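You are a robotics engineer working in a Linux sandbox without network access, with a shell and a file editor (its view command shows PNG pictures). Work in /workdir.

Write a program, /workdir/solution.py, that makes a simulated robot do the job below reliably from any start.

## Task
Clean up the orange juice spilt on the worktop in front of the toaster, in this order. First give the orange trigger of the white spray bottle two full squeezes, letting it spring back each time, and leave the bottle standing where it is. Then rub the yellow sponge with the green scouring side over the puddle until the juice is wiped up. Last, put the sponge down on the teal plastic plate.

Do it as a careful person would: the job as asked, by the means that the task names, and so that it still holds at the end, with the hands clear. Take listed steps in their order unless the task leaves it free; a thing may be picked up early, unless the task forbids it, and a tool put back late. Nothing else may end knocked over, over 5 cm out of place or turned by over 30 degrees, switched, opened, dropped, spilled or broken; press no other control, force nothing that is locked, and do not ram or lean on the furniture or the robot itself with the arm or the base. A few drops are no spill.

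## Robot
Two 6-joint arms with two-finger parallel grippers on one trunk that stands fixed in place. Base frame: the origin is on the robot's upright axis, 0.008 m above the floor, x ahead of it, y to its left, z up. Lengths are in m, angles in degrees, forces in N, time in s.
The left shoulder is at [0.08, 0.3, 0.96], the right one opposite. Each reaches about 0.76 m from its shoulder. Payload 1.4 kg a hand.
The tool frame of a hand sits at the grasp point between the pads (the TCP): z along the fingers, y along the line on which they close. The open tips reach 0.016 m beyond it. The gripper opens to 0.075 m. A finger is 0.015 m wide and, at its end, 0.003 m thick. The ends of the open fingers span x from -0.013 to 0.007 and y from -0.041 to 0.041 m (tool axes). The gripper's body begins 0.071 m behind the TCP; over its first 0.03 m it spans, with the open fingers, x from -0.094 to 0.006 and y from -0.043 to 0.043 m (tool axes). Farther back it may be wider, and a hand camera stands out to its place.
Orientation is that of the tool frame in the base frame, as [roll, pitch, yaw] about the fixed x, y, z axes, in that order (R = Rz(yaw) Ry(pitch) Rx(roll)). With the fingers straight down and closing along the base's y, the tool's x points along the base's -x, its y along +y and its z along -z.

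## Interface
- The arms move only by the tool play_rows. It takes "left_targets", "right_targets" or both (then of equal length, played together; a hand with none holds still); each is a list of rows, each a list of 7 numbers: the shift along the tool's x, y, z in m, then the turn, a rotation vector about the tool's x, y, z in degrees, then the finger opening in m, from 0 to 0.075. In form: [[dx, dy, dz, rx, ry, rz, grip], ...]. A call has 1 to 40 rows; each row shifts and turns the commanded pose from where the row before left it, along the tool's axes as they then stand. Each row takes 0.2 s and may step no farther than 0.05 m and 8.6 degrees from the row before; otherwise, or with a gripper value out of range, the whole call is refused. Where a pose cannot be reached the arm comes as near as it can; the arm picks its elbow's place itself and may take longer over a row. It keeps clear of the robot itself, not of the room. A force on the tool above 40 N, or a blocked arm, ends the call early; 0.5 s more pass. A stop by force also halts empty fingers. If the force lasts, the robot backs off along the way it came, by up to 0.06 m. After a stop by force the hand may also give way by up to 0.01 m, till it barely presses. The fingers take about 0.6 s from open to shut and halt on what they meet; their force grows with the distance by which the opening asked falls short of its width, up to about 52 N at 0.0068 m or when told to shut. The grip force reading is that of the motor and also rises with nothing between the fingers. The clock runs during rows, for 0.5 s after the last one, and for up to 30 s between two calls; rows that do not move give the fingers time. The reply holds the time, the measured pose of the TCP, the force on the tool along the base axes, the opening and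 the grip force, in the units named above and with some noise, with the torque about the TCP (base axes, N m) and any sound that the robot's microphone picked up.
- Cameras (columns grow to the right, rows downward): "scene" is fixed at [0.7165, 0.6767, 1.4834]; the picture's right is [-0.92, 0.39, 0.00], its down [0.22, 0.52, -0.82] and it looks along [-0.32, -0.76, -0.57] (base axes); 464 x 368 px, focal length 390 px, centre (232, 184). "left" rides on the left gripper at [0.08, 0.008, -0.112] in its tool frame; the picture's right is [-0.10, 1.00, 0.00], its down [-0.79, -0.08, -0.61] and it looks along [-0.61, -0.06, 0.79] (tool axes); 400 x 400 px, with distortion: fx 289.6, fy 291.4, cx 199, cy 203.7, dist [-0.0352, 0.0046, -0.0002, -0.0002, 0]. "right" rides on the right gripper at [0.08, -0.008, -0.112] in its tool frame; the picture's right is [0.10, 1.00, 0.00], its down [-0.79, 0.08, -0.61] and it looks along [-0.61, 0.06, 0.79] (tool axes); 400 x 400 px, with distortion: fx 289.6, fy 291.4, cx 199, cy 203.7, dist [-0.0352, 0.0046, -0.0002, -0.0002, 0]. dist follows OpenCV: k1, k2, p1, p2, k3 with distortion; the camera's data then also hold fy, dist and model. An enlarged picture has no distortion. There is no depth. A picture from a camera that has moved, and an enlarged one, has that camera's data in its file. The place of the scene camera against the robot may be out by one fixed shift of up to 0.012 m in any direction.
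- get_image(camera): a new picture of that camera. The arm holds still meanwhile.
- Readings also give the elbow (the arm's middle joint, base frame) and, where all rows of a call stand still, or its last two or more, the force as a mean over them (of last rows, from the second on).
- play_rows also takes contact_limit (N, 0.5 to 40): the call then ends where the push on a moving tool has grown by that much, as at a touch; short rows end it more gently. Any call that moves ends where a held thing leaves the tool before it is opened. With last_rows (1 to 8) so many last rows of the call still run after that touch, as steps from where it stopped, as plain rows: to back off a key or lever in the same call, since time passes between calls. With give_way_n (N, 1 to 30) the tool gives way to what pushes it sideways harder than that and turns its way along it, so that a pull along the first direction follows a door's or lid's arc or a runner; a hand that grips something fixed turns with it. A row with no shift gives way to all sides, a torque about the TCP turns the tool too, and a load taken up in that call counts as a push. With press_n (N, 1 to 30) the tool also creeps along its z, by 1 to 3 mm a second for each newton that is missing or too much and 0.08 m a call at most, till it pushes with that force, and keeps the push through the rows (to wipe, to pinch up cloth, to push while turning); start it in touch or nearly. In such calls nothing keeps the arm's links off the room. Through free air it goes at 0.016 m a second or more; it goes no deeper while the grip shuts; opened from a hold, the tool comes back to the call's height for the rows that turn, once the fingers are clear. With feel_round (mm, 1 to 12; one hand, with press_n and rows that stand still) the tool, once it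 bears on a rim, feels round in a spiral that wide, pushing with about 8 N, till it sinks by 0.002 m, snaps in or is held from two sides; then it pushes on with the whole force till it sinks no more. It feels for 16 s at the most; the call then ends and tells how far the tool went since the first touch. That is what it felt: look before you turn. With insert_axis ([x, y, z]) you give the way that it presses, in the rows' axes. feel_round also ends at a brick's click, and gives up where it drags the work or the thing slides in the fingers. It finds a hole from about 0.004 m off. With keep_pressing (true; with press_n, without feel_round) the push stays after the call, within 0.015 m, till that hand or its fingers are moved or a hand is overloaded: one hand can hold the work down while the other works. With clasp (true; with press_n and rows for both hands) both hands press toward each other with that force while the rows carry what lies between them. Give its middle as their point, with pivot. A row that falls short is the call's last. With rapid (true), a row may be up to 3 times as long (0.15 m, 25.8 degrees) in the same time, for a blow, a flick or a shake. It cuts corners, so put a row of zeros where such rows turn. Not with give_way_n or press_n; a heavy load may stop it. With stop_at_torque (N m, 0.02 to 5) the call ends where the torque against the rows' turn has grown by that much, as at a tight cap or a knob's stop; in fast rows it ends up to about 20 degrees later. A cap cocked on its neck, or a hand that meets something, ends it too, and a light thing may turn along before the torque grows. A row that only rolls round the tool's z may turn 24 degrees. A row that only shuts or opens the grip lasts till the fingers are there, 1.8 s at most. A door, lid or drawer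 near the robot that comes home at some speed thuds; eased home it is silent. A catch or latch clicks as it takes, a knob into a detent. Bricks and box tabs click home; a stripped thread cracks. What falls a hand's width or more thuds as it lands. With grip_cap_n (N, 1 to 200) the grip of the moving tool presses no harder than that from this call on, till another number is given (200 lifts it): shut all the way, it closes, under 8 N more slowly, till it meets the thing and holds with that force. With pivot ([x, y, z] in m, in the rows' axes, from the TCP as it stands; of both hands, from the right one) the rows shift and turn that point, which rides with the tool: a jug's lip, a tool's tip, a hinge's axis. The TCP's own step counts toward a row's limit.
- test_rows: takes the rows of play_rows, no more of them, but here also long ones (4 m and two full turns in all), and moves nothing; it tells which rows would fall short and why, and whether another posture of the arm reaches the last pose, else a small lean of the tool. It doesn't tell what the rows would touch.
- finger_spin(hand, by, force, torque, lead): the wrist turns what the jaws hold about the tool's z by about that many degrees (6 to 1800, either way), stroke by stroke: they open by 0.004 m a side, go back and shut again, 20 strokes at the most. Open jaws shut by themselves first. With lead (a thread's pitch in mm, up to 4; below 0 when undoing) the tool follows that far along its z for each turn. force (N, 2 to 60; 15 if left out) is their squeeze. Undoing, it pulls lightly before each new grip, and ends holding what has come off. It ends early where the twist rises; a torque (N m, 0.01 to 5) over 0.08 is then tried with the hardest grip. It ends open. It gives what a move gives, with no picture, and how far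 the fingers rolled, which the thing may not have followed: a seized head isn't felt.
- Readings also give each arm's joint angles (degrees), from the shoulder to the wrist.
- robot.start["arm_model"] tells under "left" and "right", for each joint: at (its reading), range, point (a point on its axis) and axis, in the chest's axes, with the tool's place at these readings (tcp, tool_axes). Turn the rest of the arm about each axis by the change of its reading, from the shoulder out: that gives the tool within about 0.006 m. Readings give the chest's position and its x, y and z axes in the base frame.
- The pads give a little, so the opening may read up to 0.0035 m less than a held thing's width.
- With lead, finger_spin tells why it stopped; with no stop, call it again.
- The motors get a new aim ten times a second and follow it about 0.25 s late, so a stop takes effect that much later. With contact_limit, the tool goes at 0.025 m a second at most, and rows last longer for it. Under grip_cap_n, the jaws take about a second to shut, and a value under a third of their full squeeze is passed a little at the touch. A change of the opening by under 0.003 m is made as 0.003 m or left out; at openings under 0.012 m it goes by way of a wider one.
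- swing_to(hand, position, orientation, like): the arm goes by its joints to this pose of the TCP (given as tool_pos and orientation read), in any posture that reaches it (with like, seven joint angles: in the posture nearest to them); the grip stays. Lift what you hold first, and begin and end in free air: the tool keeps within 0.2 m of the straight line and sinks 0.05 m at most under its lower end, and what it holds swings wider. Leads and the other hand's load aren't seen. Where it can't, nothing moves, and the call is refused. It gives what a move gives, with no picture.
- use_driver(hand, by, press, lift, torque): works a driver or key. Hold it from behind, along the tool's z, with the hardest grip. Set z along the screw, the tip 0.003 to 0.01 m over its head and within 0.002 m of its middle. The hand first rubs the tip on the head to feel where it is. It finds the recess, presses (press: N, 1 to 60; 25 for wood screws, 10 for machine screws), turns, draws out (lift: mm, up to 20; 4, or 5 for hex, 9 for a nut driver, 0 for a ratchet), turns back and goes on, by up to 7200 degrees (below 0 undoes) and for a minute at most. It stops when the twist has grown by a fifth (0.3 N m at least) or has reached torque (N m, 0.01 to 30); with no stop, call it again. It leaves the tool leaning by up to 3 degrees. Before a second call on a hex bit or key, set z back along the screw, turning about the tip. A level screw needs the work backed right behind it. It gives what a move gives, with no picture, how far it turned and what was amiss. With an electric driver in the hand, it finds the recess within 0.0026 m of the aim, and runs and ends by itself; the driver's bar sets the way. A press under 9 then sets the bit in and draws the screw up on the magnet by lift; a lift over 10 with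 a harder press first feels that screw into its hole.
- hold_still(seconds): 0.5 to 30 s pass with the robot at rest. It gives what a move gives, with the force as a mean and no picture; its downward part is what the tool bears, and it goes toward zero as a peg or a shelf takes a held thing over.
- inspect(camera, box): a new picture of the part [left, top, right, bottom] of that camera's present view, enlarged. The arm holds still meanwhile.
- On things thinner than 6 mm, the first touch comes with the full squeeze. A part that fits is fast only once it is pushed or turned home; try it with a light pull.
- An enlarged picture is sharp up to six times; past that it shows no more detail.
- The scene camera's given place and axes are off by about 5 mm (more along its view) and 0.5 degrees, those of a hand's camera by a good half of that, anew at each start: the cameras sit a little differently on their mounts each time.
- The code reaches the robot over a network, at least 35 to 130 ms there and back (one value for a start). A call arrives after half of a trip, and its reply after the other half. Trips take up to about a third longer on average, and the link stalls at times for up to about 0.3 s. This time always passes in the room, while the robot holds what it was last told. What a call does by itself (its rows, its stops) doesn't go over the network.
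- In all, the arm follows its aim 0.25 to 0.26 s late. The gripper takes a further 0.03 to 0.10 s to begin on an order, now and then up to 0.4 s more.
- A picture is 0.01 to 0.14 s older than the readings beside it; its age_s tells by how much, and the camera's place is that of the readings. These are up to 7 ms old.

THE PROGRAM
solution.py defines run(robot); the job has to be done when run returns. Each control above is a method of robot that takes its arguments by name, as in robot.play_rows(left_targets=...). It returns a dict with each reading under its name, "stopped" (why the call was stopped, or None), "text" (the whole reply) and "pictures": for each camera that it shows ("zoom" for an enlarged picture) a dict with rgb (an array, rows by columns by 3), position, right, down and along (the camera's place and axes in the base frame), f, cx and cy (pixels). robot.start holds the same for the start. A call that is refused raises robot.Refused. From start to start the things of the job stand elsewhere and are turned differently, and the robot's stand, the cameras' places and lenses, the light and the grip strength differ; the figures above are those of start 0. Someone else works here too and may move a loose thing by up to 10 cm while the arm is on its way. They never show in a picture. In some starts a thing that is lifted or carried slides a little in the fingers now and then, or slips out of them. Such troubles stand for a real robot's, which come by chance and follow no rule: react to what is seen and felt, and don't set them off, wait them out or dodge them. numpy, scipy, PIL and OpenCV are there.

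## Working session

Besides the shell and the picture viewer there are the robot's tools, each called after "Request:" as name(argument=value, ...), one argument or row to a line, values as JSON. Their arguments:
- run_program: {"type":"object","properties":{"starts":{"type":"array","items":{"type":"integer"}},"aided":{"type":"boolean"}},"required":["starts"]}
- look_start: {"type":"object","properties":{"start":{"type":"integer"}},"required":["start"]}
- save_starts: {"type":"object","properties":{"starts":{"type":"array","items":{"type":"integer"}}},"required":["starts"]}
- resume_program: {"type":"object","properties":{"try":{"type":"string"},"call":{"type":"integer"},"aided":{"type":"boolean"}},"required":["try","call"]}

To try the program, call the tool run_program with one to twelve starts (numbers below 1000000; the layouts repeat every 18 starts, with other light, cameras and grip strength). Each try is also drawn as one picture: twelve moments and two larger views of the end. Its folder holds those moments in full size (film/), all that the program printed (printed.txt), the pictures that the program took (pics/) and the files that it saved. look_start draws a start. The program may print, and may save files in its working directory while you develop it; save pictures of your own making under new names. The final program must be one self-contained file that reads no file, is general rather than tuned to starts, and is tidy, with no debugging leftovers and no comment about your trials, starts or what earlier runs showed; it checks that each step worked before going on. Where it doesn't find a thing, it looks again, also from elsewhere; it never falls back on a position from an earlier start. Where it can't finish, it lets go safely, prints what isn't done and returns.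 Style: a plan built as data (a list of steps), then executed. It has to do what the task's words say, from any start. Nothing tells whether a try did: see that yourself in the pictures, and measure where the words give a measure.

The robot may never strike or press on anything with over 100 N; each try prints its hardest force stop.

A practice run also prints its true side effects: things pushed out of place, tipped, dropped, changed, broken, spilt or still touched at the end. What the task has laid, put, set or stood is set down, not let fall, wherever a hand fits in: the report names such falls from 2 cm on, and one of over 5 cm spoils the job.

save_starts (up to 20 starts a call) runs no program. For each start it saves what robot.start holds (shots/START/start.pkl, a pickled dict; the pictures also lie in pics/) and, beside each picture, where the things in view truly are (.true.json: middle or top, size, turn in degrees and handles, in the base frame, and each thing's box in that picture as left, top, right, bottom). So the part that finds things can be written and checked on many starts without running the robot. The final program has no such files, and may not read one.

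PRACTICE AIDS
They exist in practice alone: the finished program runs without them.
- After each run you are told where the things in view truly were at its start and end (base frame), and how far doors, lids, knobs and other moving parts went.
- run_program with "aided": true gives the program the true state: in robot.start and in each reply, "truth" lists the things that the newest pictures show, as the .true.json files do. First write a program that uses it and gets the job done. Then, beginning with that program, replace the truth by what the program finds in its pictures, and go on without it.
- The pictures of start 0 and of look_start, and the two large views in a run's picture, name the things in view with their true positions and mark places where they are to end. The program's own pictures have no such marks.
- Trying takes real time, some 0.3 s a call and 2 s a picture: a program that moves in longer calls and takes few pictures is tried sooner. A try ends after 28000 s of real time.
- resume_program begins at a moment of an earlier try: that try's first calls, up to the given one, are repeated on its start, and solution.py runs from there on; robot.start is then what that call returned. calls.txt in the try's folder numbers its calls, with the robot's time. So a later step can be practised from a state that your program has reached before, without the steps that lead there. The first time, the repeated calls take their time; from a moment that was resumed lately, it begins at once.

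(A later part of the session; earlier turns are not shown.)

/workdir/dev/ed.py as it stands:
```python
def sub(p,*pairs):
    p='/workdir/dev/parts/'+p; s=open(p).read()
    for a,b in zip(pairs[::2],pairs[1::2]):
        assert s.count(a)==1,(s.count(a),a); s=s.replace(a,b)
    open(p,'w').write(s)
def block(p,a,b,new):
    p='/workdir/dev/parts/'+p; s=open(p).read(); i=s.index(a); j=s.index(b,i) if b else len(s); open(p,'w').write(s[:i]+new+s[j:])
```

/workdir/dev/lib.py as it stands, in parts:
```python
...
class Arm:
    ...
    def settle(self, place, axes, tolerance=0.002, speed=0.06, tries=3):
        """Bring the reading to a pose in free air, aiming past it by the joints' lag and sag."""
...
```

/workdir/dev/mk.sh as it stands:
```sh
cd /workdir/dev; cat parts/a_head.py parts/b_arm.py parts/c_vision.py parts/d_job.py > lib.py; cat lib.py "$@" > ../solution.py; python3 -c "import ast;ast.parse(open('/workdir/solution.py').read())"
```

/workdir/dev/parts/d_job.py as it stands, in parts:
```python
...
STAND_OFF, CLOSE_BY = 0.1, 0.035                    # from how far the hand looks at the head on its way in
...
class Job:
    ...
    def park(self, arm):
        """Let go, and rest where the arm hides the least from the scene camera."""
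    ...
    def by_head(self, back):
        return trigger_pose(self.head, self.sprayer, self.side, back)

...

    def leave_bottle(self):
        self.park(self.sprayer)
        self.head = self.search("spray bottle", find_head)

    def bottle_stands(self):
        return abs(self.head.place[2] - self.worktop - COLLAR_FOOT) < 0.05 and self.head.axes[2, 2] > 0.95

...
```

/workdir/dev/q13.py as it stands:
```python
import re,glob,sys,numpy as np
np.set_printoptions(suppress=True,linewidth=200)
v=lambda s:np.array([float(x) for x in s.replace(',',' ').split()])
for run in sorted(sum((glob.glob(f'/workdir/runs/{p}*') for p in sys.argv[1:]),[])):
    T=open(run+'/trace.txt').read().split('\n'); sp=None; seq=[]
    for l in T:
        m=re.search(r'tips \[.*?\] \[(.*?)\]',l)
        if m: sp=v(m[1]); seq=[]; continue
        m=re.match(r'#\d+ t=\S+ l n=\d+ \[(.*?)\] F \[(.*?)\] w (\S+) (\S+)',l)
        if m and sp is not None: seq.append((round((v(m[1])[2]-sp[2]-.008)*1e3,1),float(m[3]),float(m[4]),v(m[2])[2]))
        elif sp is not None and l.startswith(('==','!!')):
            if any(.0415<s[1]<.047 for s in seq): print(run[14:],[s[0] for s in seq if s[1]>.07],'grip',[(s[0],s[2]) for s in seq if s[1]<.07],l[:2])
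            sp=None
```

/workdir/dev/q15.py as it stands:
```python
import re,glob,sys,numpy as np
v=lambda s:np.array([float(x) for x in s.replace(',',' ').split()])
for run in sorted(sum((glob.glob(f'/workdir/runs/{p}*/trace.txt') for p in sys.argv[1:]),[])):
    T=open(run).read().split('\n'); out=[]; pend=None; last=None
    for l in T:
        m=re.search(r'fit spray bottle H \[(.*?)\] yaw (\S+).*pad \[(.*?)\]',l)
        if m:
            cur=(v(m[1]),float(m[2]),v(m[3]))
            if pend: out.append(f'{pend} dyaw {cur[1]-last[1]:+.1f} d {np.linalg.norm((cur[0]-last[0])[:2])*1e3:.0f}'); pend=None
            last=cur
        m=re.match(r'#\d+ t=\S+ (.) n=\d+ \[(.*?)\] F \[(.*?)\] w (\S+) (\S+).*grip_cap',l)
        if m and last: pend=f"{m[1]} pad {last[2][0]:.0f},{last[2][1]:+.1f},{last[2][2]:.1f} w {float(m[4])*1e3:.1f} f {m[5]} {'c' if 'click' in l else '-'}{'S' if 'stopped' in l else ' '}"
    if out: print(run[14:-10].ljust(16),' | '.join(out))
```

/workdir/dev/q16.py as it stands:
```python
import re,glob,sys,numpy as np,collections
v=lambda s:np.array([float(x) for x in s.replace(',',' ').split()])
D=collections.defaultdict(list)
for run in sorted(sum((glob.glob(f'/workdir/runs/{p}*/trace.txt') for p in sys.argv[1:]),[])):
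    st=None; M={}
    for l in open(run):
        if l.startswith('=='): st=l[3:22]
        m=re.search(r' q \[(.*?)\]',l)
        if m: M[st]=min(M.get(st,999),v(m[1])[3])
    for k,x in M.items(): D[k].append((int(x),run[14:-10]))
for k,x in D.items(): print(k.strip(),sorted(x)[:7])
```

```bash
cd /workdir/dev; python3 q15.py 026; grep -h TRIG ../runs/026*/trace.txt | awk '{print $2}' | tr '\n' ' '; echo; cut -c1-250 ../runs/026_start201/trace.txt | sed -n '14,100p'
```

```text
026_start0       r pad 16,+2.3,-5.6 w 51.6 f 31.0 c  dyaw -0.9 d 4 | r pad 17,+1.7,-4.3 w 52.4 f 34.4 c  dyaw -0.9 d 2
026_start11      r pad 17,+1.9,-7.1 w 50.6 f 32.2 c  dyaw -0.9 d 6 | r pad 16,+1.6,-6.3 w 51.6 f 33.8 c  dyaw -0.4 d 1
026_start17      l pad 15,+0.9,-5.0 w 51.3 f 33.5 c  dyaw -0.1 d 1 | l pad 14,-1.4,-5.8 w 52.8 f 33.4 c  dyaw +0.0 d 2
026_start2       r pad 16,+1.7,-6.7 w 51.0 f 34.6 c  dyaw -1.4 d 3 | r pad 17,+0.4,-7.1 w 51.6 f 33.3 c  dyaw -0.4 d 1
026_start201     r pad 15,+0.5,-7.8 w 49.2 f 31.1 c  dyaw -1.9 d 6 | r pad 16,+0.5,-5.4 w 51.3 f 31.5 c  dyaw +0.0 d 3
026_start205     r pad 15,+0.8,-6.7 w 51.8 f 33.0 c  dyaw -0.5 d 5 | r pad 14,-1.2,-4.2 w 52.7 f 32.9 c  dyaw -0.5 d 1
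026_start24      r pad 16,+2.9,-5.2 w 49.8 f 30.1 c  dyaw -0.3 d 5 | r pad 15,-0.7,-5.4 w 52.6 f 35.3 c  dyaw -0.4 d 4
026_start26      l pad 15,-1.1,-3.5 w 52.4 f 32.0 c  dyaw -0.5 d 1 | l pad 16,-0.8,-4.5 w 52.6 f 34.4 c  dyaw -0.1 d 1
026_start31      r pad 16,-0.2,-6.3 w 52.0 f 33.3 c  dyaw -0.4 d 3 | r pad 14,-1.2,-5.5 w 52.7 f 33.0 c  dyaw +0.7 d 4
026_start33      r pad 15,+0.9,-5.6 w 52.5 f 34.3 c  dyaw +0.1 d 3 | r pad 15,-1.1,-5.1 w 52.8 f 34.2 c  dyaw +0.5 d 2
026_start34      r pad 16,+0.7,-6.3 w 51.8 f 30.3 c  dyaw -1.1 d 4 | r pad 14,-0.4,-4.2 w 51.7 f 30.5 c  dyaw +0.4 d 2
026_start9       r pad 17,+2.0,-3.3 w 52.7 f 34.2 c  dyaw +0.4 d 2 | r pad 13,-1.3,-4.2 w 52.7 f 34.8 c  dyaw +0.5 d 3
20.0 -0.0 20.0 -0.0 20.0 -0.0 20.0 -0.0 20.0 -0.0 20.0 -0.0 20.0 -0.0 20.0 -0.0 20.0 -0.0 20.0 -0.0 20.0 -0.0 20.0 -0.0 20.0 -0.0 20.0 -0.0 20.0 -0.0 20.0 -0.0 20.0 -0.0 20.0 -0.0 20.0 -0.0 20.0 -0.0 20.0 -0.0 20.0 -0.0 20.0 -0.0 20.0 -0.0 
#10 inspect scene [220, 43, 305, 111]
   > fit spray bottle S [ 0.5491 -0.2017  1.0986] yaw 54.2 up [0. 0. 1.] m 0.96  0.8s | [0.552, -0.187, 1.035] -125.0 0
#11 get_image scene
== bring a hand to the spray head
#12 get_image scene
#13 inspect scene [220, 43, 305, 111]
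   > fit spray bottle S [ 0.5491 -0.2016  1.0986] yaw 54.2 up [0. 0. 1.] m 0.96  0.9s | [0.552, -0.187, 1.035] -125.0 0
#14 t=18.7 r n=40 [0.4631, -0.1303, 1.1081] F [2.3, 0.9, 2.6] w 0.075 0.0 q [43, 1, 0, 128, -52, 148, -15]   
#15 t=19.9 r n=3 [0.4606, -0.1447, 1.0971] F [2.0, 1.3, 2.5] w 0.075 0.1 q [42, 5, 0, 129, -63, 155, -17]   
#16 get_image right
   > fit spray bottle H [ 0.5452 -0.1905  1.1169] yaw 54.3 up [-0.02  0.02  1.  ] m 0.91 pad [-10.5  88.1 -16.3] 0.1s | [0.552, -0.187, 1.035] -125.0 0
#17 t=22.3 r n=6 [0.5182, -0.1546, 1.1095] F [-4.1, -4.7, 0.3] w 0.075 0.2 q [37, 21, 0, 112, -72, 160, -28]   
#18 get_image right
   > fit spray bottle H [ 0.5421 -0.19    1.1144] yaw 52.1 up [-0.03  0.03  1.  ] m 0.92 pad [13.7 32.9 -2. ] 0.1s | [0.552, -0.187, 1.035] -125.0 0
== put the fingers round the trigger
#19 t=24.1 r n=3 [0.5448, -0.1727, 1.1063] F [-0.9, 2.3, -0.9] w 0.075 0.1 q [34, 25, 0, 106, -70, 159, -28]   
#20 get_image right
   > fit spray bottle H [ 0.5421 -0.1893  1.1156] yaw 52.0 up [-0.02  0.03  1.  ] m 0.93 pad [14.8  0.5 -7.8] 0.1s | [0.552, -0.187, 1.035] -125.0 0
== give the trigger its first squeeze
#21 t=27.2 r n=4 [0.5436, -0.1774, 1.1035] F [-2.2, -2.4, 0.2] w 0.0492 31.1 q [33, 25, 0, 106, -69, 160, -30] {'grip_cap_n': 38}  ['heard: click']
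   TRIG 20.0 [0.554, -0.187, 1.036] -126.0 1
#22 t=28.8 r n=4 [0.5448, -0.1753, 1.1037] F [-2.8, -3.3, 0.0] w 0.075 0.0 q [33, 25, 0, 106, -70, 159, -30]   
   TRIG -0.0 [0.553, -0.184, 1.036] -126.0 0
== let the trigger spring back
#23 t=29.8 r n=2 [0.5468, -0.1705, 1.1074] F [-0.4, 0.4, -3.2] w 0.075 0.0 q [34, 25, 0, 105, -70, 159, -27]   
#24 t=30.6 r n=1 [0.5454, -0.1717, 1.1117] F [1.5, 0.5, -1.5] w 0.075 0.0 q [34, 24, 0, 105, -70, 159, -27]   
#25 t=31.3 r n=1 [0.5452, -0.172, 1.1103] F [-1.5, -2.4, -0.4] w 0.075 0.2 q [34, 25, 0, 106, -70, 159, -28]   
#26 get_image right
   > fit spray bottle H [ 0.542  -0.1836  1.1139] yaw 50.1 up [-0.04  0.02  1.  ] m 0.94 pad [11.2 -2.8 -2.4] 0.1s | [0.553, -0.184, 1.035] -126.0 0
#27 t=32.7 r n=1 [0.5454, -0.167, 1.1126] F [-3.1, -5.3, 1.4] w 0.075 0.1 q [34, 28, 0, 102, -76, 161, -33]   
#28 t=33.5 r n=1 [0.5465, -0.1667, 1.1051] F [2.5, 1.9, 0.4] w 0.075 0.0 q [34, 28, 0, 103, -75, 161, -32]   
#29 t=34.2 r n=1 [0.5456, -0.1668, 1.1071] F [-1.5, -4.1, 0.7] w 0.075 0.2 q [34, 28, 0, 103, -77, 161, -33]   
#30 get_image right
   > fit spray bottle H [ 0.542  -0.1843  1.1142] yaw 51.1 up [-0.02  0.03  1.  ] m 0.91 pad [15.7  0.5 -5.4] 0.1s | [0.553, -0.184, 1.035] -126.0 0
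== give the trigger its second squeeze
#31 t=37.2 r n=4 [0.5428, -0.1709, 1.1053] F [-3.5, -2.7, 1.1] w 0.0513 31.5 q [34, 28, 0, 103, -77, 162, -36] {'grip_cap_n': 38}  ['heard: click']
   TRIG 20.0 [0.554, -0.183, 1.036] -126.0 0
#32 t=38.7 r n=4 [0.5449, -0.1673, 1.1056] F [-0.9, -1.5, -0.6] w 0.075 0.1 q [35, 28, 0, 103, -76, 162, -33]   
   TRIG -0.0 [0.554, -0.183, 1.035] -126.0 0
== let the trigger spring back
#33 t=39.5 r n=1 [0.547, -0.1663, 1.1054] F [3.7, 4.4, -1.6] w 0.075 0.1 q [34, 27, 0, 104, -73, 160, -31]   
#34 t=40.3 r n=1 [0.5467, -0.1675, 1.1064] F [1.7, 2.6, -1.2] w 0.075 0.0 q [34, 26, 0, 104, -71, 160, -30]   
#35 get_image right
   > fit spray bottle H [ 0.544  -0.1861  1.1153] yaw 51.1 up [-0.03  0.03  1.  ] m 0.92 pad [16.3  2.  -7.3] 0.1s | [0.554, -0.183, 1.035] -126.0 0
== leave the bottle standing
#36 t=42.6 r n=6 [0.4577, -0.136, 1.1065] F [3.5, 1.6, 2.0] w 0.075 0.1 q [44, 7, 0, 127, -69, 156, -23]   
#37 t=51.2 r n=40 [0.3021, -0.2506, 1.0824] F [0.0, 1.4, -0.9] w 0.075 0.1 q [12, -32, 0, 112, 55, 90, 0]   
#38 t=52.6 r n=4 [0.3072, -0.3006, 1.0817] F [-0.3, 1.3, -1.2] w 0.075 0.1 q [0, -32, 0, 112, 55, 90, 0]   
#39 get_image scene
#40 inspect scene [217, 46, 303, 114]
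   > fit spray bottle S [ 0.5495 -0.1952  1.0974] yaw 62.6 up [0. 0. 1.] m 0.95  0.9s | [0.551, -0.179, 1.035] -117.0 0
!! Done: sprayed twice, wiped up the juice and put the sponge on the plate.
```

```bash
cd /workdir/dev; cat > e1.py <<'EOF'
from ed import *
sub('d_job.py', '''    def leave_bottle(self):
        self.park(self.sprayer)
''','''    def leave_bottle(self):
        """Draw the fingers straight back off the head, and look from afar how the bottle stands."""
        if self.sprayer.way_out:
            self.sprayer.settle(*self.by_head(CLOSE_BY), tries=1)
        self.park(self.sprayer)
''')
EOF
python3 e1.py; sh mk.sh dbg.py; grep -h "fit spray bottle H" ../runs/026*/trace.txt | sed 's/.*yaw//' | awk '{print}' | grep -o 'm [0-9.]* pad \[.*\] ' | sed 's/\] .*//' | sort | head -12; grep -h '!!' ../runs/026*/trace.txt | sort | uniq -c
```

```text
m 0.76 pad [ -6.1 107.8   2.2
m 0.82 pad [15.1 -2.1 -3.3
m 0.85 pad [15.8 -1.5 -5.4
m 0.86 pad [ -8.6 125.6  -5.3
m 0.86 pad [11.9 -1.9 -1.7
m 0.86 pad [13.8 -1.4 -5.8
m 0.87 pad [13.2 -1.3 -4.2
m 0.87 pad [13.8  0.1 -4.4
m 0.87 pad [15.3  0.9 -5. 
m 0.87 pad [15.3 -1.1 -3.5
m 0.88 pad [12.4 -3.8 -3.2
m 0.88 pad [15.7 -0.8 -4.5
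     12 !! Done: sprayed twice, wiped up the juice and put the sponge on the plate.
```

Request:
run_program(
  starts=[201,5,9,12,1,4,7,10,14,16,21,44],
  aided=true,
)

```text
start 201: the program ran to its end; ended at 137 s after 96 calls; force stops 0; side effects: none; picture: runs/027_start201/film.png
truly, at the start (base frame, m): second spray bottle trigger middle [0.573, -0.157, 1.126], turned to -0.0 degrees (shut 0.0, open 20.0); sponge middle [0.554, 0.184, 0.917]; plastic plate middle [0.545, 0.363, 0.912], turned -169.0 degrees; spray bottle middle [0.552, -0.187, 1.035], turned -125.0 degrees; egg cup middle [0.706, -0.246, 0.928], turned -85.0 degrees; pot cupboard left door middle [0.413, 0.246, 0.473], turned to 0.0 degrees (shut 0.0, open 105.0); left browning slider middle [0.716, 0.141, 0.945], slid to 0.027 (shut 0.0, open 0.054)
truly, at the end (base frame, m): second spray bottle trigger middle [0.574, -0.155, 1.126], turned to -0.0 degrees (shut 0.0, open 20.0); sponge middle [0.547, 0.36, 0.926]; plastic plate middle [0.547, 0.363, 0.912], turned -169.0 degrees; spray bottle middle [0.553, -0.185, 1.035], turned -126.0 degrees; egg cup middle [0.706, -0.246, 0.928], turned -85.0 degrees
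truly, parts that move: second spray bottle trigger turns from 0 (shut) to 20 (open) degrees: -0 at the start, -0 to 20 on the way, -0 at the end; pot cupboard left door turns from 0 (shut) to 105 (open) degrees: 0 at the start, 0 to 0 on the way, 0 at the end; left browning slider slides from 0 (shut) to 54 (open) mm: 27 at the start, 27 to 27 on the way, 27 at the end; right toaster lever slides from 0 (shut) to 68 (open) mm: -0 at the start, -0 to -0 on the way, -0 at the end; left toaster lever slides from 0 (shut) to 68 (open) mm: -0 at the start, -0 to -0 on the way, -0 at the end; right browning slider slides from 0 (shut) to 54 (open) mm: 27 at the start, 27 to 27 on the way, 27 at the end; left cancel key slides from 0 (shut) to 2 (open) mm: -0 at the start, -0 to -0 on the way, -0 at the end
Done: sprayed twice, wiped up the juice and put the sponge on the plate.

start 5: the program ran to its end; ended at 162 s after 107 calls; force stops 0; side effects: none; picture: runs/027_start5/film.png
truly, at the start (base frame, m): second spray bottle trigger middle [0.55, -0.267, 1.132], turned to -0.0 degrees (shut 0.0, open 20.0); sponge middle [0.64, 0.03, 0.923]; plastic plate middle [0.608, 0.226, 0.917], turned 167.0 degrees; spray bottle middle [0.524, -0.293, 1.041], turned -135.0 degrees; egg cup middle [0.666, -0.378, 0.934], turned -95.0 degrees; pot cupboard right door middle [0.426, -0.262, 0.479], turned to 0.0 degrees (shut 0.0, open 105.0)
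truly, at the end (base frame, m): second spray bottle trigger middle [0.555, -0.262, 1.132], turned to -0.0 degrees (shut 0.0, open 20.0); sponge middle [0.607, 0.234, 0.932]; plastic plate middle [0.608, 0.226, 0.917], turned 167.0 degrees; spray bottle middle [0.529, -0.288, 1.041], turned -136.0 degrees; egg cup middle [0.666, -0.378, 0.934], turned -95.0 degrees
truly, parts that move: second spray bottle trigger turns from 0 (shut) to 20 (open) degrees: -0 at the start, -0 to 20 on the way, -0 at the end; pot cupboard right door turns from 0 (shut) to 105 (open) degrees: 0 at the start, 0 to 0 on the way, 0 at the end; right toaster lever slides from 0 (shut) to 68 (open) mm: -0 at the start, -0 to -0 on the way, -0 at the end; left browning slider slides from 0 (shut) to 54 (open) mm: 27 at the start, 27 to 27 on the way, 27 at the end; left toaster lever slides from 0 (shut) to 68 (open) mm: -0 at the start, -0 to -0 on the way, -0 at the end; right browning slider slides from 0 (shut) to 54 (open) mm: 27 at the start, 27 to 27 on the way, 27 at the end
Done: sprayed twice, wiped up the juice and put the sponge on the plate.

start 9: the program ran to its end; ended at 140 s after 96 calls; force stops 0; side effects: none; picture: runs/027_start9/film.png
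truly, at the start (base frame, m): second spray bottle trigger middle [0.613, -0.258, 1.131], turned to -0.0 degrees (shut 0.0, open 20.0); sponge middle [0.679, 0.055, 0.922]; plastic plate middle [0.542, 0.284, 0.917], turned -13.0 degrees; spray bottle middle [0.589, -0.285, 1.041], turned -131.0 degrees; egg cup middle [0.736, -0.361, 0.934], turned -91.0 degrees; pot cupboard right door middle [0.488, -0.261, 0.478], turned to 0.0 degrees (shut 0.0, open 105.0)
truly, at the end (base frame, m): second spray bottle trigger middle [0.614, -0.257, 1.131], turned to -0.0 degrees (shut 0.0, open 20.0); sponge middle [0.542, 0.291, 0.931]; plastic plate middle [0.542, 0.284, 0.917], turned -13.0 degrees; spray bottle middle [0.589, -0.284, 1.041], turned -132.0 degrees
truly, parts that move: second spray bottle trigger turns from 0 (shut) to 20 (open) degrees: -0 at the start, -0 to 20 on the way, -0 at the end; pot cupboard right door turns from 0 (shut) to 105 (open) degrees: 0 at the start, 0 to 0 on the way, 0 at the end; right toaster lever slides from 0 (shut) to 68 (open) mm: -0 at the start, -0 to -0 on the way, -0 at the end; left toaster lever slides from 0 (shut) to 68 (open) mm: -0 at the start, -0 to -0 on the way, -0 at the end; left browning slider slides from 0 (shut) to 54 (open) mm: 27 at the start, 27 to 27 on the way, 27 at the end; right browning slider slides from 0 (shut) to 54 (open) mm: 27 at the start, 27 to 27 on the way, 27 at the end
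Done: sprayed twice, wiped up the juice and put the sponge on the plate.

start 12: the program ran to its end; ended at 126 s after 85 calls; force stops 0; side effects: none; picture: runs/027_start12/film.png
truly, at the start (base frame, m): second spray bottle trigger middle [0.669, -0.127, 1.143], turned to -0.0 degrees (shut 0.0, open 20.0); sponge middle [0.509, 0.099, 0.934]; plastic plate middle [0.678, 0.245, 0.929], turned -163.0 degrees; spray bottle middle [0.648, -0.157, 1.053], turned -125.0 degrees; pot cupboard left door middle [0.511, 0.276, 0.49], turned to 0.0 degrees (shut 0.0, open 105.0); egg cup middle [0.802, -0.217, 0.945], turned -85.0 degrees; left browning slider middle [0.812, 0.171, 0.962], slid to 0.027 (shut 0.0, open 0.054); pot cupboard right door middle [0.545, -0.143, 0.49], turned to 0.0 degrees (shut 0.0, open 105.0)
truly, at the end (base frame, m): second spray bottle trigger middle [0.669, -0.124, 1.143], turned to -0.0 degrees (shut 0.0, open 20.0); sponge middle [0.679, 0.248, 0.943]; plastic plate middle [0.68, 0.245, 0.929], turned -163.0 degrees; spray bottle middle [0.648, -0.154, 1.053], turned -125.0 degrees
truly, parts that move: second spray bottle trigger turns from 0 (shut) to 20 (open) degrees: -0 at the start, -0 to 20 on the way, -0 at the end; pot cupboard left door turns from 0 (shut) to 105 (open) degrees: 0 at the start, 0 to 0 on the way, 0 at the end; left browning slider slides from 0 (shut) to 54 (open) mm: 27 at the start, 27 to 27 on the way, 27 at the end; pot cupboard right door turns from 0 (shut) to 105 (open) degrees: 0 at the start, 0 to 0 on the way, 0 at the end; right browning slider slides from 0 (shut) to 54 (open) mm: 27 at the start, 27 to 27 on the way, 27 at the end; right cancel key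 slides from 0 (shut) to 2 (open) mm: -0 at the start, -0 to -0 on the way, -0 at the end; right toaster lever slides from 0 (shut) to 68 (open) mm: -0 at the start, -0 to -0 on the way, -0 at the end; left cancel key slides from 0 (shut) to 2 (open) mm: -0 at the start, -0 to -0 on the way, -0 at the end
Done: sprayed twice, wiped up the juice and put the sponge on the plate.

start 1: the program ran to its end; ended at 131 s after 90 calls; force stops 0; side effects: none; picture: runs/027_start1/film.png
truly, at the start (base frame, m): second spray bottle trigger middle [0.55, -0.286, 1.145], turned to -0.0 degrees (shut 0.0, open 20.0); sponge middle [0.563, -0.001, 0.936]; plastic plate middle [0.652, 0.252, 0.931], turned 36.0 degrees; spray bottle middle [0.526, -0.313, 1.054], turned -132.0 degrees; egg cup middle [0.672, -0.39, 0.947], turned -92.0 degrees; pot cupboard right door middle [0.372, -0.291, 0.492], turned to 15.0 degrees (shut 0.0, open 105.0); pot cupboard left door middle [0.439, 0.133, 0.492], turned to 0.0 degrees (shut 0.0, open 105.0)
truly, at the end (base frame, m): second spray bottle trigger middle [0.552, -0.283, 1.145], turned to -0.0 degrees (shut 0.0, open 20.0); sponge middle [0.652, 0.252, 0.945]; plastic plate middle [0.654, 0.252, 0.931], turned 36.0 degrees; spray bottle middle [0.527, -0.31, 1.054], turned -133.0 degrees; egg cup middle [0.672, -0.39, 0.947], turned -92.0 degrees
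truly, parts that move: second spray bottle trigger turns from 0 (shut) to 20 (open) degrees: -0 at the start, -0 to 20 on the way, -0 at the end; pot cupboard right door turns from 0 (shut) to 105 (open) degrees: 15 at the start, 15 to 15 on the way, 15 at the end; pot cupboard left door turns from 0 (shut) to 105 (open) degrees: 0 at the start, 0 to 0 on the way, 0 at the end; right toaster lever slides from 0 (shut) to 68 (open) mm: -0 at the start, -0 to -0 on the way, -0 at the end; left toaster lever slides from 0 (shut) to 68 (open) mm: -0 at the start, -0 to -0 on the way, -0 at the end; left browning slider slides from 0 (shut) to 54 (open) mm: 27 at the start, 27 to 27 on the way, 27 at the end; right browning slider slides from 0 (shut) to 54 (open) mm: 27 at the start, 27 to 27 on the way, 27 at the end
Done: sprayed twice, wiped up the juice and put the sponge on the plate.

start 4: the program ran to its end; ended at 134 s after 95 calls; force stops 0; side effects: none; picture: runs/027_start4/film.png
truly, at the start (base frame, m): sponge middle [0.469, 0.018, 0.932]; plastic plate middle [0.557, 0.298, 0.927], turned -27.0 degrees; spray bottle middle [0.507, -0.292, 1.051], turned -130.0 degrees; egg cup middle [0.656, -0.363, 0.943], turned -90.0 degrees; pot cupboard right door middle [0.406, -0.27, 0.488], turned to 0.0 degrees (shut 0.0, open 105.0); pot cupboard left door middle [0.349, 0.157, 0.488], turned to 15.8 degrees (shut 0.0, open 105.0)
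truly, at the end (base frame, m): second spray bottle trigger middle [0.533, -0.26, 1.141], turned to -0.0 degrees (shut 0.0, open 20.0); sponge middle [0.549, 0.304, 0.941]; plastic plate middle [0.557, 0.298, 0.927], turned -27.0 degrees; spray bottle middle [0.51, -0.288, 1.051], turned -130.0 degrees; egg cup middle [0.656, -0.363, 0.943], turned -90.0 degrees
truly, parts that move: pot cupboard right door turns from 0 (shut) to 105 (open) degrees: 0 at the start, 0 to 0 on the way, 0 at the end; pot cupboard left door turns from 0 (shut) to 105 (open) degrees: 15.8 at the start, 15.8 to 15.8 on the way, 15.8 at the end; second spray bottle trigger turns from 0 (shut) to 20 (open) degrees: -0 at the start, -0 to 20 on the way, -0 at the end; right toaster lever slides from 0 (shut) to 68 (open) mm: -0 at the start, -0 to -0 on the way, -0 at the end; left toaster lever slides from 0 (shut) to 68 (open) mm: -0 at the start, -0 to -0 on the way, -0 at the end; right browning slider slides from 0 (shut) to 54 (open) mm: 27 at the start, 27 to 27 on the way, 27 at the end; left browning slider slides from 0 (shut) to 54 (open) mm: 27 at the start, 27 to 27 on the way, 27 at the end
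Done: sprayed twice, wiped up the juice and put the sponge on the plate.

start 7: the program ran to its end; ended at 123 s after 83 calls; force stops 0; side effects: none; picture: runs/027_start7/film.png
truly, at the start (base frame, m): second spray bottle trigger middle [0.631, -0.203, 1.145], turned to -0.0 degrees (shut 0.0, open 20.0); sponge middle [0.521, 0.062, 0.936]; plastic plate middle [0.563, 0.252, 0.931], turned 67.0 degrees; spray bottle middle [0.61, -0.233, 1.055], turned -125.0 degrees; egg cup middle [0.764, -0.291, 0.947], turned -85.0 degrees; pot cupboard right door middle [0.507, -0.221, 0.492], turned to 0.0 degrees (shut 0.0, open 105.0); pot cupboard left door middle [0.468, 0.198, 0.492], turned to 0.0 degrees (shut 0.0, open 105.0)
truly, at the end (base frame, m): second spray bottle trigger middle [0.631, -0.201, 1.145], turned to -0.0 degrees (shut 0.0, open 20.0); sponge middle [0.558, 0.257, 0.945]; plastic plate middle [0.563, 0.252, 0.931], turned 67.0 degrees; spray bottle middle [0.61, -0.231, 1.055], turned -125.0 degrees
truly, parts that move: second spray bottle trigger turns from 0 (shut) to 20 (open) degrees: -0 at the start, -0 to 20 on the way, -0 at the end; pot cupboard right door turns from 0 (shut) to 105 (open) degrees: 0 at the start, 0 to 0 on the way, 0 at the end; pot cupboard left door turns from 0 (shut) to 105 (open) degrees: 0 at the start, 0 to 0 on the way, 0 at the end; right browning slider slides from 0 (shut) to 54 (open) mm: 27 at the start, 27 to 27 on the way, 27 at the end; right cancel key slides from 0 (shut) to 2 (open) mm: -0 at the start, -0 to -0 on the way, -0 at the end; left browning slider slides from 0 (shut) to 54 (open) mm: 27 at the start, 27 to 27 on the way, 27 at the end; left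 cancel key slides from 0 (shut) to 2 (open) mm: -0 at the start, -0 to -0 on the way, -0 at the end; right toaster lever slides from 0 (shut) to 68 (open) mm: -0 at the start, -0 to -0 on the way, -0 at the end
Done: sprayed twice, wiped up the juice and put the sponge on the plate.

start 10: the program ran to its end; ended at 113 s after 81 calls; force stops 0; side effects: none; picture: runs/027_start10/film.png
truly, at the start (base frame, m): second spray bottle trigger middle [0.586, -0.294, 1.127], turned to -0.0 degrees (shut 0.0, open 20.0); sponge middle [0.58, 0.032, 0.918]; plastic plate middle [0.568, 0.284, 0.913], turned -41.0 degrees; spray bottle middle [0.563, -0.322, 1.037], turned -130.0 degrees; egg cup middle [0.711, -0.394, 0.929], turned -90.0 degrees; pot cupboard right door middle [0.461, -0.301, 0.474], turned to 0.0 degrees (shut 0.0, open 105.0)
truly, at the end (base frame, m): second spray bottle trigger middle [0.588, -0.292, 1.127], turned to -0.0 degrees (shut 0.0, open 20.0); sponge middle [0.564, 0.288, 0.927]; plastic plate middle [0.568, 0.284, 0.913], turned -41.0 degrees; spray bottle middle [0.565, -0.32, 1.037], turned -130.0 degrees; egg cup middle [0.711, -0.394, 0.929], turned -90.0 degrees
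truly, parts that move: second spray bottle trigger turns from 0 (shut) to 20 (open) degrees: -0 at the start, -0 to 20 on the way, -0 at the end; pot cupboard right door turns from 0 (shut) to 105 (open) degrees: 0 at the start, 0 to 0 on the way, 0 at the end; right browning slider slides from 0 (shut) to 54 (open) mm: 27 at the start, 27 to 27 on the way, 27 at the end; right toaster lever slides from 0 (shut) to 68 (open) mm: -0 at the start, -0 to -0 on the way, -0 at the end; left browning slider slides from 0 (shut) to 54 (open) mm: 27 at the start, 27 to 27 on the way, 27 at the end; left toaster lever slides from 0 (shut) to 68 (open) mm: -0 at the start, -0 to -0 on the way, -0 at the end
Done: sprayed twice, wiped up the juice and put the sponge on the plate.

start 14: the program ran to its end; ended at 126 s after 89 calls; force stops 0; side effects: none; picture: runs/027_start14/film.png
truly, at the start (base frame, m): second spray bottle trigger middle [0.588, -0.146, 1.144], turned to -0.0 degrees (shut 0.0, open 20.0); sponge middle [0.525, 0.141, 0.935]; plastic plate middle [0.59, 0.364, 0.93], turned 89.0 degrees; spray bottle middle [0.568, -0.177, 1.054], turned -123.0 degrees; pot cupboard left door middle [0.415, 0.251, 0.491], turned to 0.0 degrees (shut 0.0, open 105.0); egg cup middle [0.723, -0.231, 0.947], turned -83.0 degrees; pot cupboard right door middle [0.421, -0.175, 0.491], turned to 12.5 degrees (shut 0.0, open 105.0); left browning slider middle [0.72, 0.157, 0.963], slid to 0.027 (shut 0.0, open 0.054)
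truly, at the end (base frame, m): second spray bottle trigger middle [0.589, -0.142, 1.144], turned to -0.0 degrees (shut 0.0, open 20.0); sponge middle [0.583, 0.367, 0.944]; plastic plate middle [0.591, 0.364, 0.93], turned 89.0 degrees; spray bottle middle [0.569, -0.173, 1.054], turned -124.0 degrees; egg cup middle [0.723, -0.231, 0.947], turned -83.0 degrees
truly, parts that move: second spray bottle trigger turns from 0 (shut) to 20 (open) degrees: -0 at the start, -0 to 20 on the way, -0 at the end; pot cupboard left door turns from 0 (shut) to 105 (open) degrees: 0 at the start, 0 to 0 on the way, 0 at the end; pot cupboard right door turns from 0 (shut) to 105 (open) degrees: 12.5 at the start, 12.5 to 12.5 on the way, 12.5 at the end; left browning slider slides from 0 (shut) to 54 (open) mm: 27 at the start, 27 to 27 on the way, 27 at the end; left cancel key slides from 0 (shut) to 2 (open) mm: -0 at the start, -0 to -0 on the way, -0 at the end; right toaster lever slides from 0 (shut) to 68 (open) mm: -0 at the start, -0 to -0 on the way, -0 at the end; left toaster lever slides from 0 (shut) to 68 (open) mm: -0 at the start, -0 to -0 on the way, -0 at the end; right browning slider slides from 0 (shut) to 54 (open) mm: 27 at the start, 27 to 27 on the way, 27 at the end
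Done: sprayed twice, wiped up the juice and put the sponge on the plate.

start 16: the program ran to its end; ended at 122 s after 85 calls; force stops 0; side effects: none; picture: runs/027_start16/film.png
truly, at the start (base frame, m): second spray bottle trigger middle [0.5, -0.305, 1.129], turned to -0.0 degrees (shut 0.0, open 20.0); sponge middle [0.534, 0.016, 0.92]; plastic plate middle [0.538, 0.238, 0.915], turned 6.0 degrees; spray bottle middle [0.476, -0.333, 1.039], turned -131.0 degrees; egg cup middle [0.624, -0.407, 0.932], turned -91.0 degrees
truly, at the end (base frame, m): second spray bottle trigger middle [0.499, -0.303, 1.129], turned to -0.0 degrees (shut 0.0, open 20.0); sponge middle [0.536, 0.242, 0.929]; plastic plate middle [0.538, 0.238, 0.915], turned 6.0 degrees; spray bottle middle [0.476, -0.331, 1.039], turned -130.0 degrees; egg cup middle [0.624, -0.407, 0.932], turned -91.0 degrees; right browning slider middle [0.67, -0.157, 0.948], slid to 0.027 (shut 0.0, open 0.054)
truly, parts that move: second spray bottle trigger turns from 0 (shut) to 20 (open) degrees: -0 at the start, -0 to 20 on the way, -0 at the end; right toaster lever slides from 0 (shut) to 68 (open) mm: -0 at the start, -0 to -0 on the way, -0 at the end; left browning slider slides from 0 (shut) to 54 (open) mm: 27 at the start, 27 to 27 on the way, 27 at the end; left toaster lever slides from 0 (shut) to 68 (open) mm: -0 at the start, -0 to -0 on the way, -0 at the end; right browning slider slides from 0 (shut) to 54 (open) mm: 27 at the start, 27 to 27 on the way, 27 at the end; timer start key slides from 0 (shut) to 2 (open) mm: -0 at the start, -0 to -0 on the way, -0 at the end; add thirty seconds key slides from 0 (shut) to 2 (open) mm: -0 at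 the start, -0 to -0 on the way, -0 at the end
Done: sprayed twice, wiped up the juice and put the sponge on the plate.

start 21: the program ran to its end; ended at 146 s after 104 calls; force stops 0; side effects: none; picture: runs/027_start21/film.png
truly, at the start (base frame, m): second spray bottle trigger middle [0.573, -0.157, 1.126], turned to -0.0 degrees (shut 0.0, open 20.0); sponge middle [0.554, 0.184, 0.917]; plastic plate middle [0.545, 0.363, 0.912], turned -169.0 degrees; spray bottle middle [0.552, -0.187, 1.035], turned -125.0 degrees; pot cupboard left door middle [0.413, 0.246, 0.473], turned to 0.0 degrees (shut 0.0, open 105.0); left browning slider middle [0.716, 0.141, 0.945], slid to 0.027 (shut 0.0, open 0.054)
truly, at the end (base frame, m): second spray bottle trigger middle [0.575, -0.153, 1.126], turned to -0.0 degrees (shut 0.0, open 20.0); sponge middle [0.544, 0.36, 0.926]; plastic plate middle [0.545, 0.363, 0.912], turned -169.0 degrees; spray bottle middle [0.554, -0.183, 1.035], turned -125.0 degrees; egg cup middle [0.706, -0.246, 0.928], turned -85.0 degrees
truly, parts that move: second spray bottle trigger turns from 0 (shut) to 20 (open) degrees: -0 at the start, -0 to 20 on the way, -0 at the end; pot cupboard left door turns from 0 (shut) to 105 (open) degrees: 0 at the start, 0 to 0 on the way, 0 at the end; left browning slider slides from 0 (shut) to 54 (open) mm: 27 at the start, 27 to 27 on the way, 27 at the end; right browning slider slides from 0 (shut) to 54 (open) mm: 27 at the start, 27 to 27 on the way, 27 at the end; left toaster lever slides from 0 (shut) to 68 (open) mm: -0 at the start, -0 to -0 on the way, -0 at the end; right toaster lever slides from 0 (shut) to 68 (open) mm: -0 at the start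, -0 to -0 on the way, -0 at the end; timer clear key slides from 0 (shut) to 2 (open) mm: -0 at the start, -0 to -0 on the way, -0 at the end; timer start key slides from 0 (shut) to 2 (open) mm: -0 at the start, -0 to -0 on the way, -0 at the end
Done: sprayed twice, wiped up the juice and put the sponge on the plate.

start 44: the program ran to its end; ended at 140 s after 93 calls; force stops 0; side effects: none; picture: runs/027_start44/film.png
truly, at the start (base frame, m): second spray bottle trigger middle [0.6, 0.168, 1.132], turned to -0.0 degrees (shut 0.0, open 20.0); sponge middle [0.451, 0.448, 0.923]; plastic plate middle [0.295, 0.566, 0.917], turned -97.0 degrees; left toaster lever middle [0.626, 0.558, 1.038], slid to -0.0 (shut 0.0, open 0.068); smart display middle [0.519, 0.748, 0.967], turned -47.0 degrees
truly, at the end (base frame, m): second spray bottle trigger middle [0.599, 0.172, 1.132], turned to -0.0 degrees (shut 0.0, open 20.0); sponge middle [0.294, 0.563, 0.932]; plastic plate middle [0.296, 0.568, 0.917], turned -97.0 degrees; smart display middle [0.519, 0.748, 0.967], turned -47.0 degrees
truly, parts that move: second spray bottle trigger turns from 0 (shut) to 20 (open) degrees: -0 at the start, -0 to 20 on the way, -0 at the end; left toaster lever slides from 0 (shut) to 68 (open) mm: -0 at the start, -0 to -0 on the way, -0 at the end; right toaster lever slides from 0 (shut) to 68 (open) mm: -0 at the start, -0 to -0 on the way, -0 at the end; left browning slider slides from 0 (shut) to 54 (open) mm: 27 at the start, 27 to 27 on the way, 27 at the end; right browning slider slides from 0 (shut) to 54 (open) mm: 27 at the start, 27 to 27 on the way, 27 at the end
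Done: sprayed twice, wiped up the juice and put the sponge on the plate.
```

```bash
cd /workdir/dev; python3 q15.py 027; grep -h TRIG ../runs/027*/trace.txt | awk '{print $2}' | tr '\n' ' '; echo; grep '!!' ../runs/027*/trace.txt | grep -v Done; grep -c "out of reach" ../runs/027*/trace.txt; python3 q13.py 027; python3 q16.py 027; grep -h "stains" ../runs/027*/trace.txt | cut -c1-150
```

```text
027_start1       r pad 16,-0.8,-5.9 w 52.3 f 29.8 c  dyaw -0.4 d 3 | r pad 14,-1.9,-7.6 w 51.3 f 30.7 c  dyaw -0.1 d 2
027_start10      r pad 16,+0.9,-6.7 w 51.3 f 35.1 c  dyaw +0.2 d 5 | r pad 13,-1.0,-6.3 w 51.8 f 35.6 c  dyaw -0.4 d 2
027_start12      r pad 15,+1.7,-4.8 w 52.7 f 33.8 c  dyaw -0.5 d 2 | r pad 15,-1.7,-3.1 w 52.9 f 34.1 c  dyaw +0.4 d 2
027_start14      r pad 16,+2.5,-7.1 w 51.1 f 32.3 c  dyaw -0.8 d 4 | r pad 14,-0.1,-3.6 w 52.8 f 34.4 c  dyaw +0.0 d 1
027_start16      r pad 16,+0.8,-5.3 w 52.6 f 29.7 c  dyaw -0.2 d 1 | r pad 16,+0.1,-6.6 w 52.5 f 30.4 c  dyaw +0.7 d 1
027_start201     r pad 16,-0.1,-5.1 w 52.9 f 34.5 c  dyaw +0.2 d 3 | r pad 14,-1.7,-4.8 w 52.9 f 34.4 c  dyaw -0.4 d 1
027_start21      r pad 15,-0.9,-6.0 w 52.5 f 34.0 c  dyaw -0.4 d 5 | r pad 17,+2.4,-8.2 w 50.4 f 32.8 c  dyaw -0.4 d 2
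027_start4       r pad 17,+2.0,-5.2 w 52.5 f 30.6 c  dyaw -0.5 d 4 | r pad 18,+1.7,-6.9 w 51.6 f 30.2 c  dyaw -1.0 d 5
027_start44      l pad 15,-0.9,-5.0 w 51.7 f 32.3 c  dyaw -1.1 d 1 | l pad 16,-1.0,-5.1 w 52.0 f 32.3 c  dyaw +0.6 d 2
027_start5       r pad 18,+2.2,-7.7 w 50.3 f 31.7 c  dyaw -1.0 d 3 | r pad 15,-0.0,-5.5 w 52.0 f 33.8 c  dyaw +0.1 d 2
027_start7       r pad 16,-0.1,-6.4 w 52.6 f 33.4 c  dyaw +0.0 d 3 | r pad 15,-2.3,-5.9 w 52.6 f 33.9 c  dyaw -0.1 d 2
027_start9       r pad 14,+1.1,-6.1 w 52.5 f 34.2 c  dyaw -1.0 d 2 | r pad 14,-1.4,-4.0 w 52.7 f 34.4 c  dyaw +0.4 d 2
20.0 -0.0 20.0 -0.0 20.0 -0.0 20.0 -0.0 20.0 -0.0 20.0 -0.0 20.0 -0.0 20.0 -0.0 20.0 -0.0 20.0 -0.0 20.0 -0.0 20.0 -0.0 20.0 -0.0 20.0 -0.0 20.0 -0.0 20.0 -0.0 20.0 -0.0 20.0 -0.0 20.0 -0.0 20.0 -0.0 20.0 -0.0 20.0 -0.0 20.0 -0.0 20.0 -0.0 
../runs/027_start1/trace.txt:0
../runs/027_start10/trace.txt:0
../runs/027_start12/trace.txt:0
../runs/027_start14/trace.txt:0
../runs/027_start16/trace.txt:0
../runs/027_start201/trace.txt:0
../runs/027_start21/trace.txt:1
../runs/027_start4/trace.txt:0
../runs/027_start44/trace.txt:1
../runs/027_start5/trace.txt:0
../runs/027_start7/trace.txt:0
../runs/027_start9/trace.txt:0
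027_start10 [np.float64(-0.3)] grip [(np.float64(1.1), 6.5), (np.float64(23.8), 5.5)] ==
027_start12 [np.float64(-0.9)] grip [(np.float64(-1.2), 6.9), (np.float64(-0.4), 7.0), (np.float64(25.3), 6.6)] ==
027_start14 [np.float64(2.7)] grip [(np.float64(4.2), 5.8), (np.float64(4.2), 6.1), (np.float64(29.0), 5.3)] ==
027_start16 [np.float64(-3.6)] grip [(np.float64(-4.4), 7.6), (np.float64(12.3), 7.3)] ==
027_start201 [np.float64(0.3)] grip [(np.float64(0.6), 6.9), (np.float64(36.6), 5.9)] ==
027_start21 [np.float64(-3.7)] grip [(np.float64(-1.3), 7.6), (np.float64(-1.7), 7.6), (np.float64(23.7), 7.4)] ==
027_start44 [np.float64(-0.3)] grip [(np.float64(-0.8), 6.4), (np.float64(21.7), 6.5)] ==
027_start5 [np.float64(6.7), np.float64(-5.4), np.float64(-3.8)] grip [(np.float64(-2.5), 6.7), (np.float64(17.2), 6.1)] ==
027_start7 [np.float64(1.9)] grip [(np.float64(3.5), 6.1), (np.float64(3.5), 6.0), (np.float64(29.4), 5.4)] ==
027_start9 [np.float64(1.1)] grip [(np.float64(2.2), 6.4), (np.float64(16.7), 6.3)] ==
raise the hands out [(45, '027_start44'), (86, '027_start12'), (87, '027_start7'), (92, '027_start16'), (107, '027_start201'), (107, '027_start9'), (108, '027_start1')]
bring a hand to the [(78, '027_start12'), (102, '027_start7'), (107, '027_start14'), (111, '027_start201'), (112, '027_start21'), (112, '027_start9'), (120, '027_start5')]
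put the fingers rou [(69, '027_start12'), (95, '027_start7'), (102, '027_start14'), (105, '027_start201'), (105, '027_start21'), (106, '027_start9'), (113, '027_start44')]
give the trigger it [(68, '027_start12'), (94, '027_start7'), (101, '027_start14'), (104, '027_start21'), (105, '027_start201'), (106, '027_start9'), (113, '027_start44')]
let the trigger spr [(67, '027_start12'), (95, '027_start7'), (101, '027_start14'), (104, '027_start21'), (104, '027_start9'), (105, '027_start201'), (113, '027_start44')]
leave the bottle st [(75, '027_start12'), (101, '027_start7'), (105, '027_start14'), (106, '027_start4'), (107, '027_start1'), (107, '027_start5'), (108, '027_start16')]
get the juice into [(106, '027_start12'), (106, '027_start14'), (106, '027_start4'), (107, '027_start1'), (107, '027_start5'), (107, '027_start7'), (108, '027_start16')]
pick up the sponge [(38, '027_start5'), (38, '027_start9'), (44, '027_start201'), (46, '027_start21'), (47, '027_start1'), (53, '027_start4'), (67, '027_start16')]
wipe up the juice [(40, '027_start10'), (41, '027_start16'), (42, '027_start1'), (42, '027_start4'), (44, '027_start12'), (44, '027_start5'), (44, '027_start9')]
put the sponge down [(45, '027_start12'), (58, '027_start1'), (65, '027_start14'), (76, '027_start10'), (76, '027_start5'), (80, '027_start201'), (80, '027_start9')]
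take the hands clea [(106, '027_start12'), (106, '027_start14'), (106, '027_start4'), (107, '027_start1'), (107, '027_start5'), (107, '027_start7'), (108, '027_start16')]
find the plate, the [(108, '027_start4'), (108, '027_start44'), (108, '027_start9')]
   > stains [(11499, [0.576, -0.096], [0.099, 0.117]), (88, [0.373, -0.111], [0.006, 0.006]), (45, [0.618, -0.004], [0.012, 0.006]), (38, [0.646, -0.0
   > stains [] expected [ 0.5763 -0.0957  0.9131]
   > stains [(12393, [0.585, -0.108], [0.095, 0.109]), (750, [0.585, 0.004], [0.041, 0.03])] expected [ 0.5697 -0.1081  0.9037]
   > stains [] expected [ 0.5848 -0.108   0.9037]
   > stains [(9502, [0.63, 0.041], [0.085, 0.104]), (1041, [0.514, 0.048], [0.045, 0.025])] expected [0.6299 0.0524 0.9138]
   > stains [] expected [0.6295 0.0407 0.9138]
   > stains [(10182, [0.621, 0.066], [0.11, 0.129]), (1559, [0.589, 0.153], [0.078, 0.059]), (369, [0.382, -0.013], [0.029, 0.03])] expected [0.5354 0
   > stains [] expected [0.6209 0.0656 0.918 ]
   > stains [(14242, [0.484, -0.139], [0.086, 0.106]), (691, [0.535, -0.029], [0.031, 0.045])] expected [ 0.4701 -0.1281  0.9073]
   > stains [] expected [ 0.4842 -0.1395  0.9073]
   > stains [(10082, [0.595, 0.059], [0.109, 0.12])] expected [ 0.5321 -0.      0.8933]
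   > stains [] expected [0.5954 0.0593 0.8933]
   > stains [(10456, [0.594, 0.058], [0.11, 0.12]), (165, [0.598, 0.189], [0.023, 0.014]), (89, [0.579, 0.195], [0.013, 0.011])] expected [0.5362 0.01
   > stains [] expected [0.594  0.0575 0.8952]
   > stains [(12951, [0.526, -0.085], [0.081, 0.12])] expected [ 0.5028 -0.0818  0.9163]
   > stains [] expected [ 0.5257 -0.0845  0.9163]
   > stains [(8904, [0.466, 0.307], [0.106, 0.096]), (574, [0.453, 0.43], [0.045, 0.057]), (96, [0.659, 0.667], [0.035, 0.051]), (32, [0.416, 0.403], 
   > stains [] expected [0.4657 0.3074 0.9069]
   > stains [(14310, [0.501, -0.104], [0.072, 0.096]), (587, [0.562, -0.036], [0.031, 0.03]), (84, [0.572, 0.044], [0.02, 0.018]), (31, [0.791, 0.116]
   > stains [] expected [ 0.501  -0.1045  0.9113]
   > stains [(9837, [0.623, -0.008], [0.095, 0.117]), (1648, [0.549, 0.053], [0.067, 0.028])] expected [ 0.5745 -0.0295  0.9115]
   > stains [] expected [ 0.6233 -0.008   0.9115]
   > stains [(10262, [0.689, -0.034], [0.125, 0.123]), (657, [0.766, 0.081], [0.075, 0.032]), (85, [0.44, -0.079], [0.006, 0.007])] expected [ 0.5959 
   > stains [] expected [ 0.6885 -0.0342  0.907 ]
```

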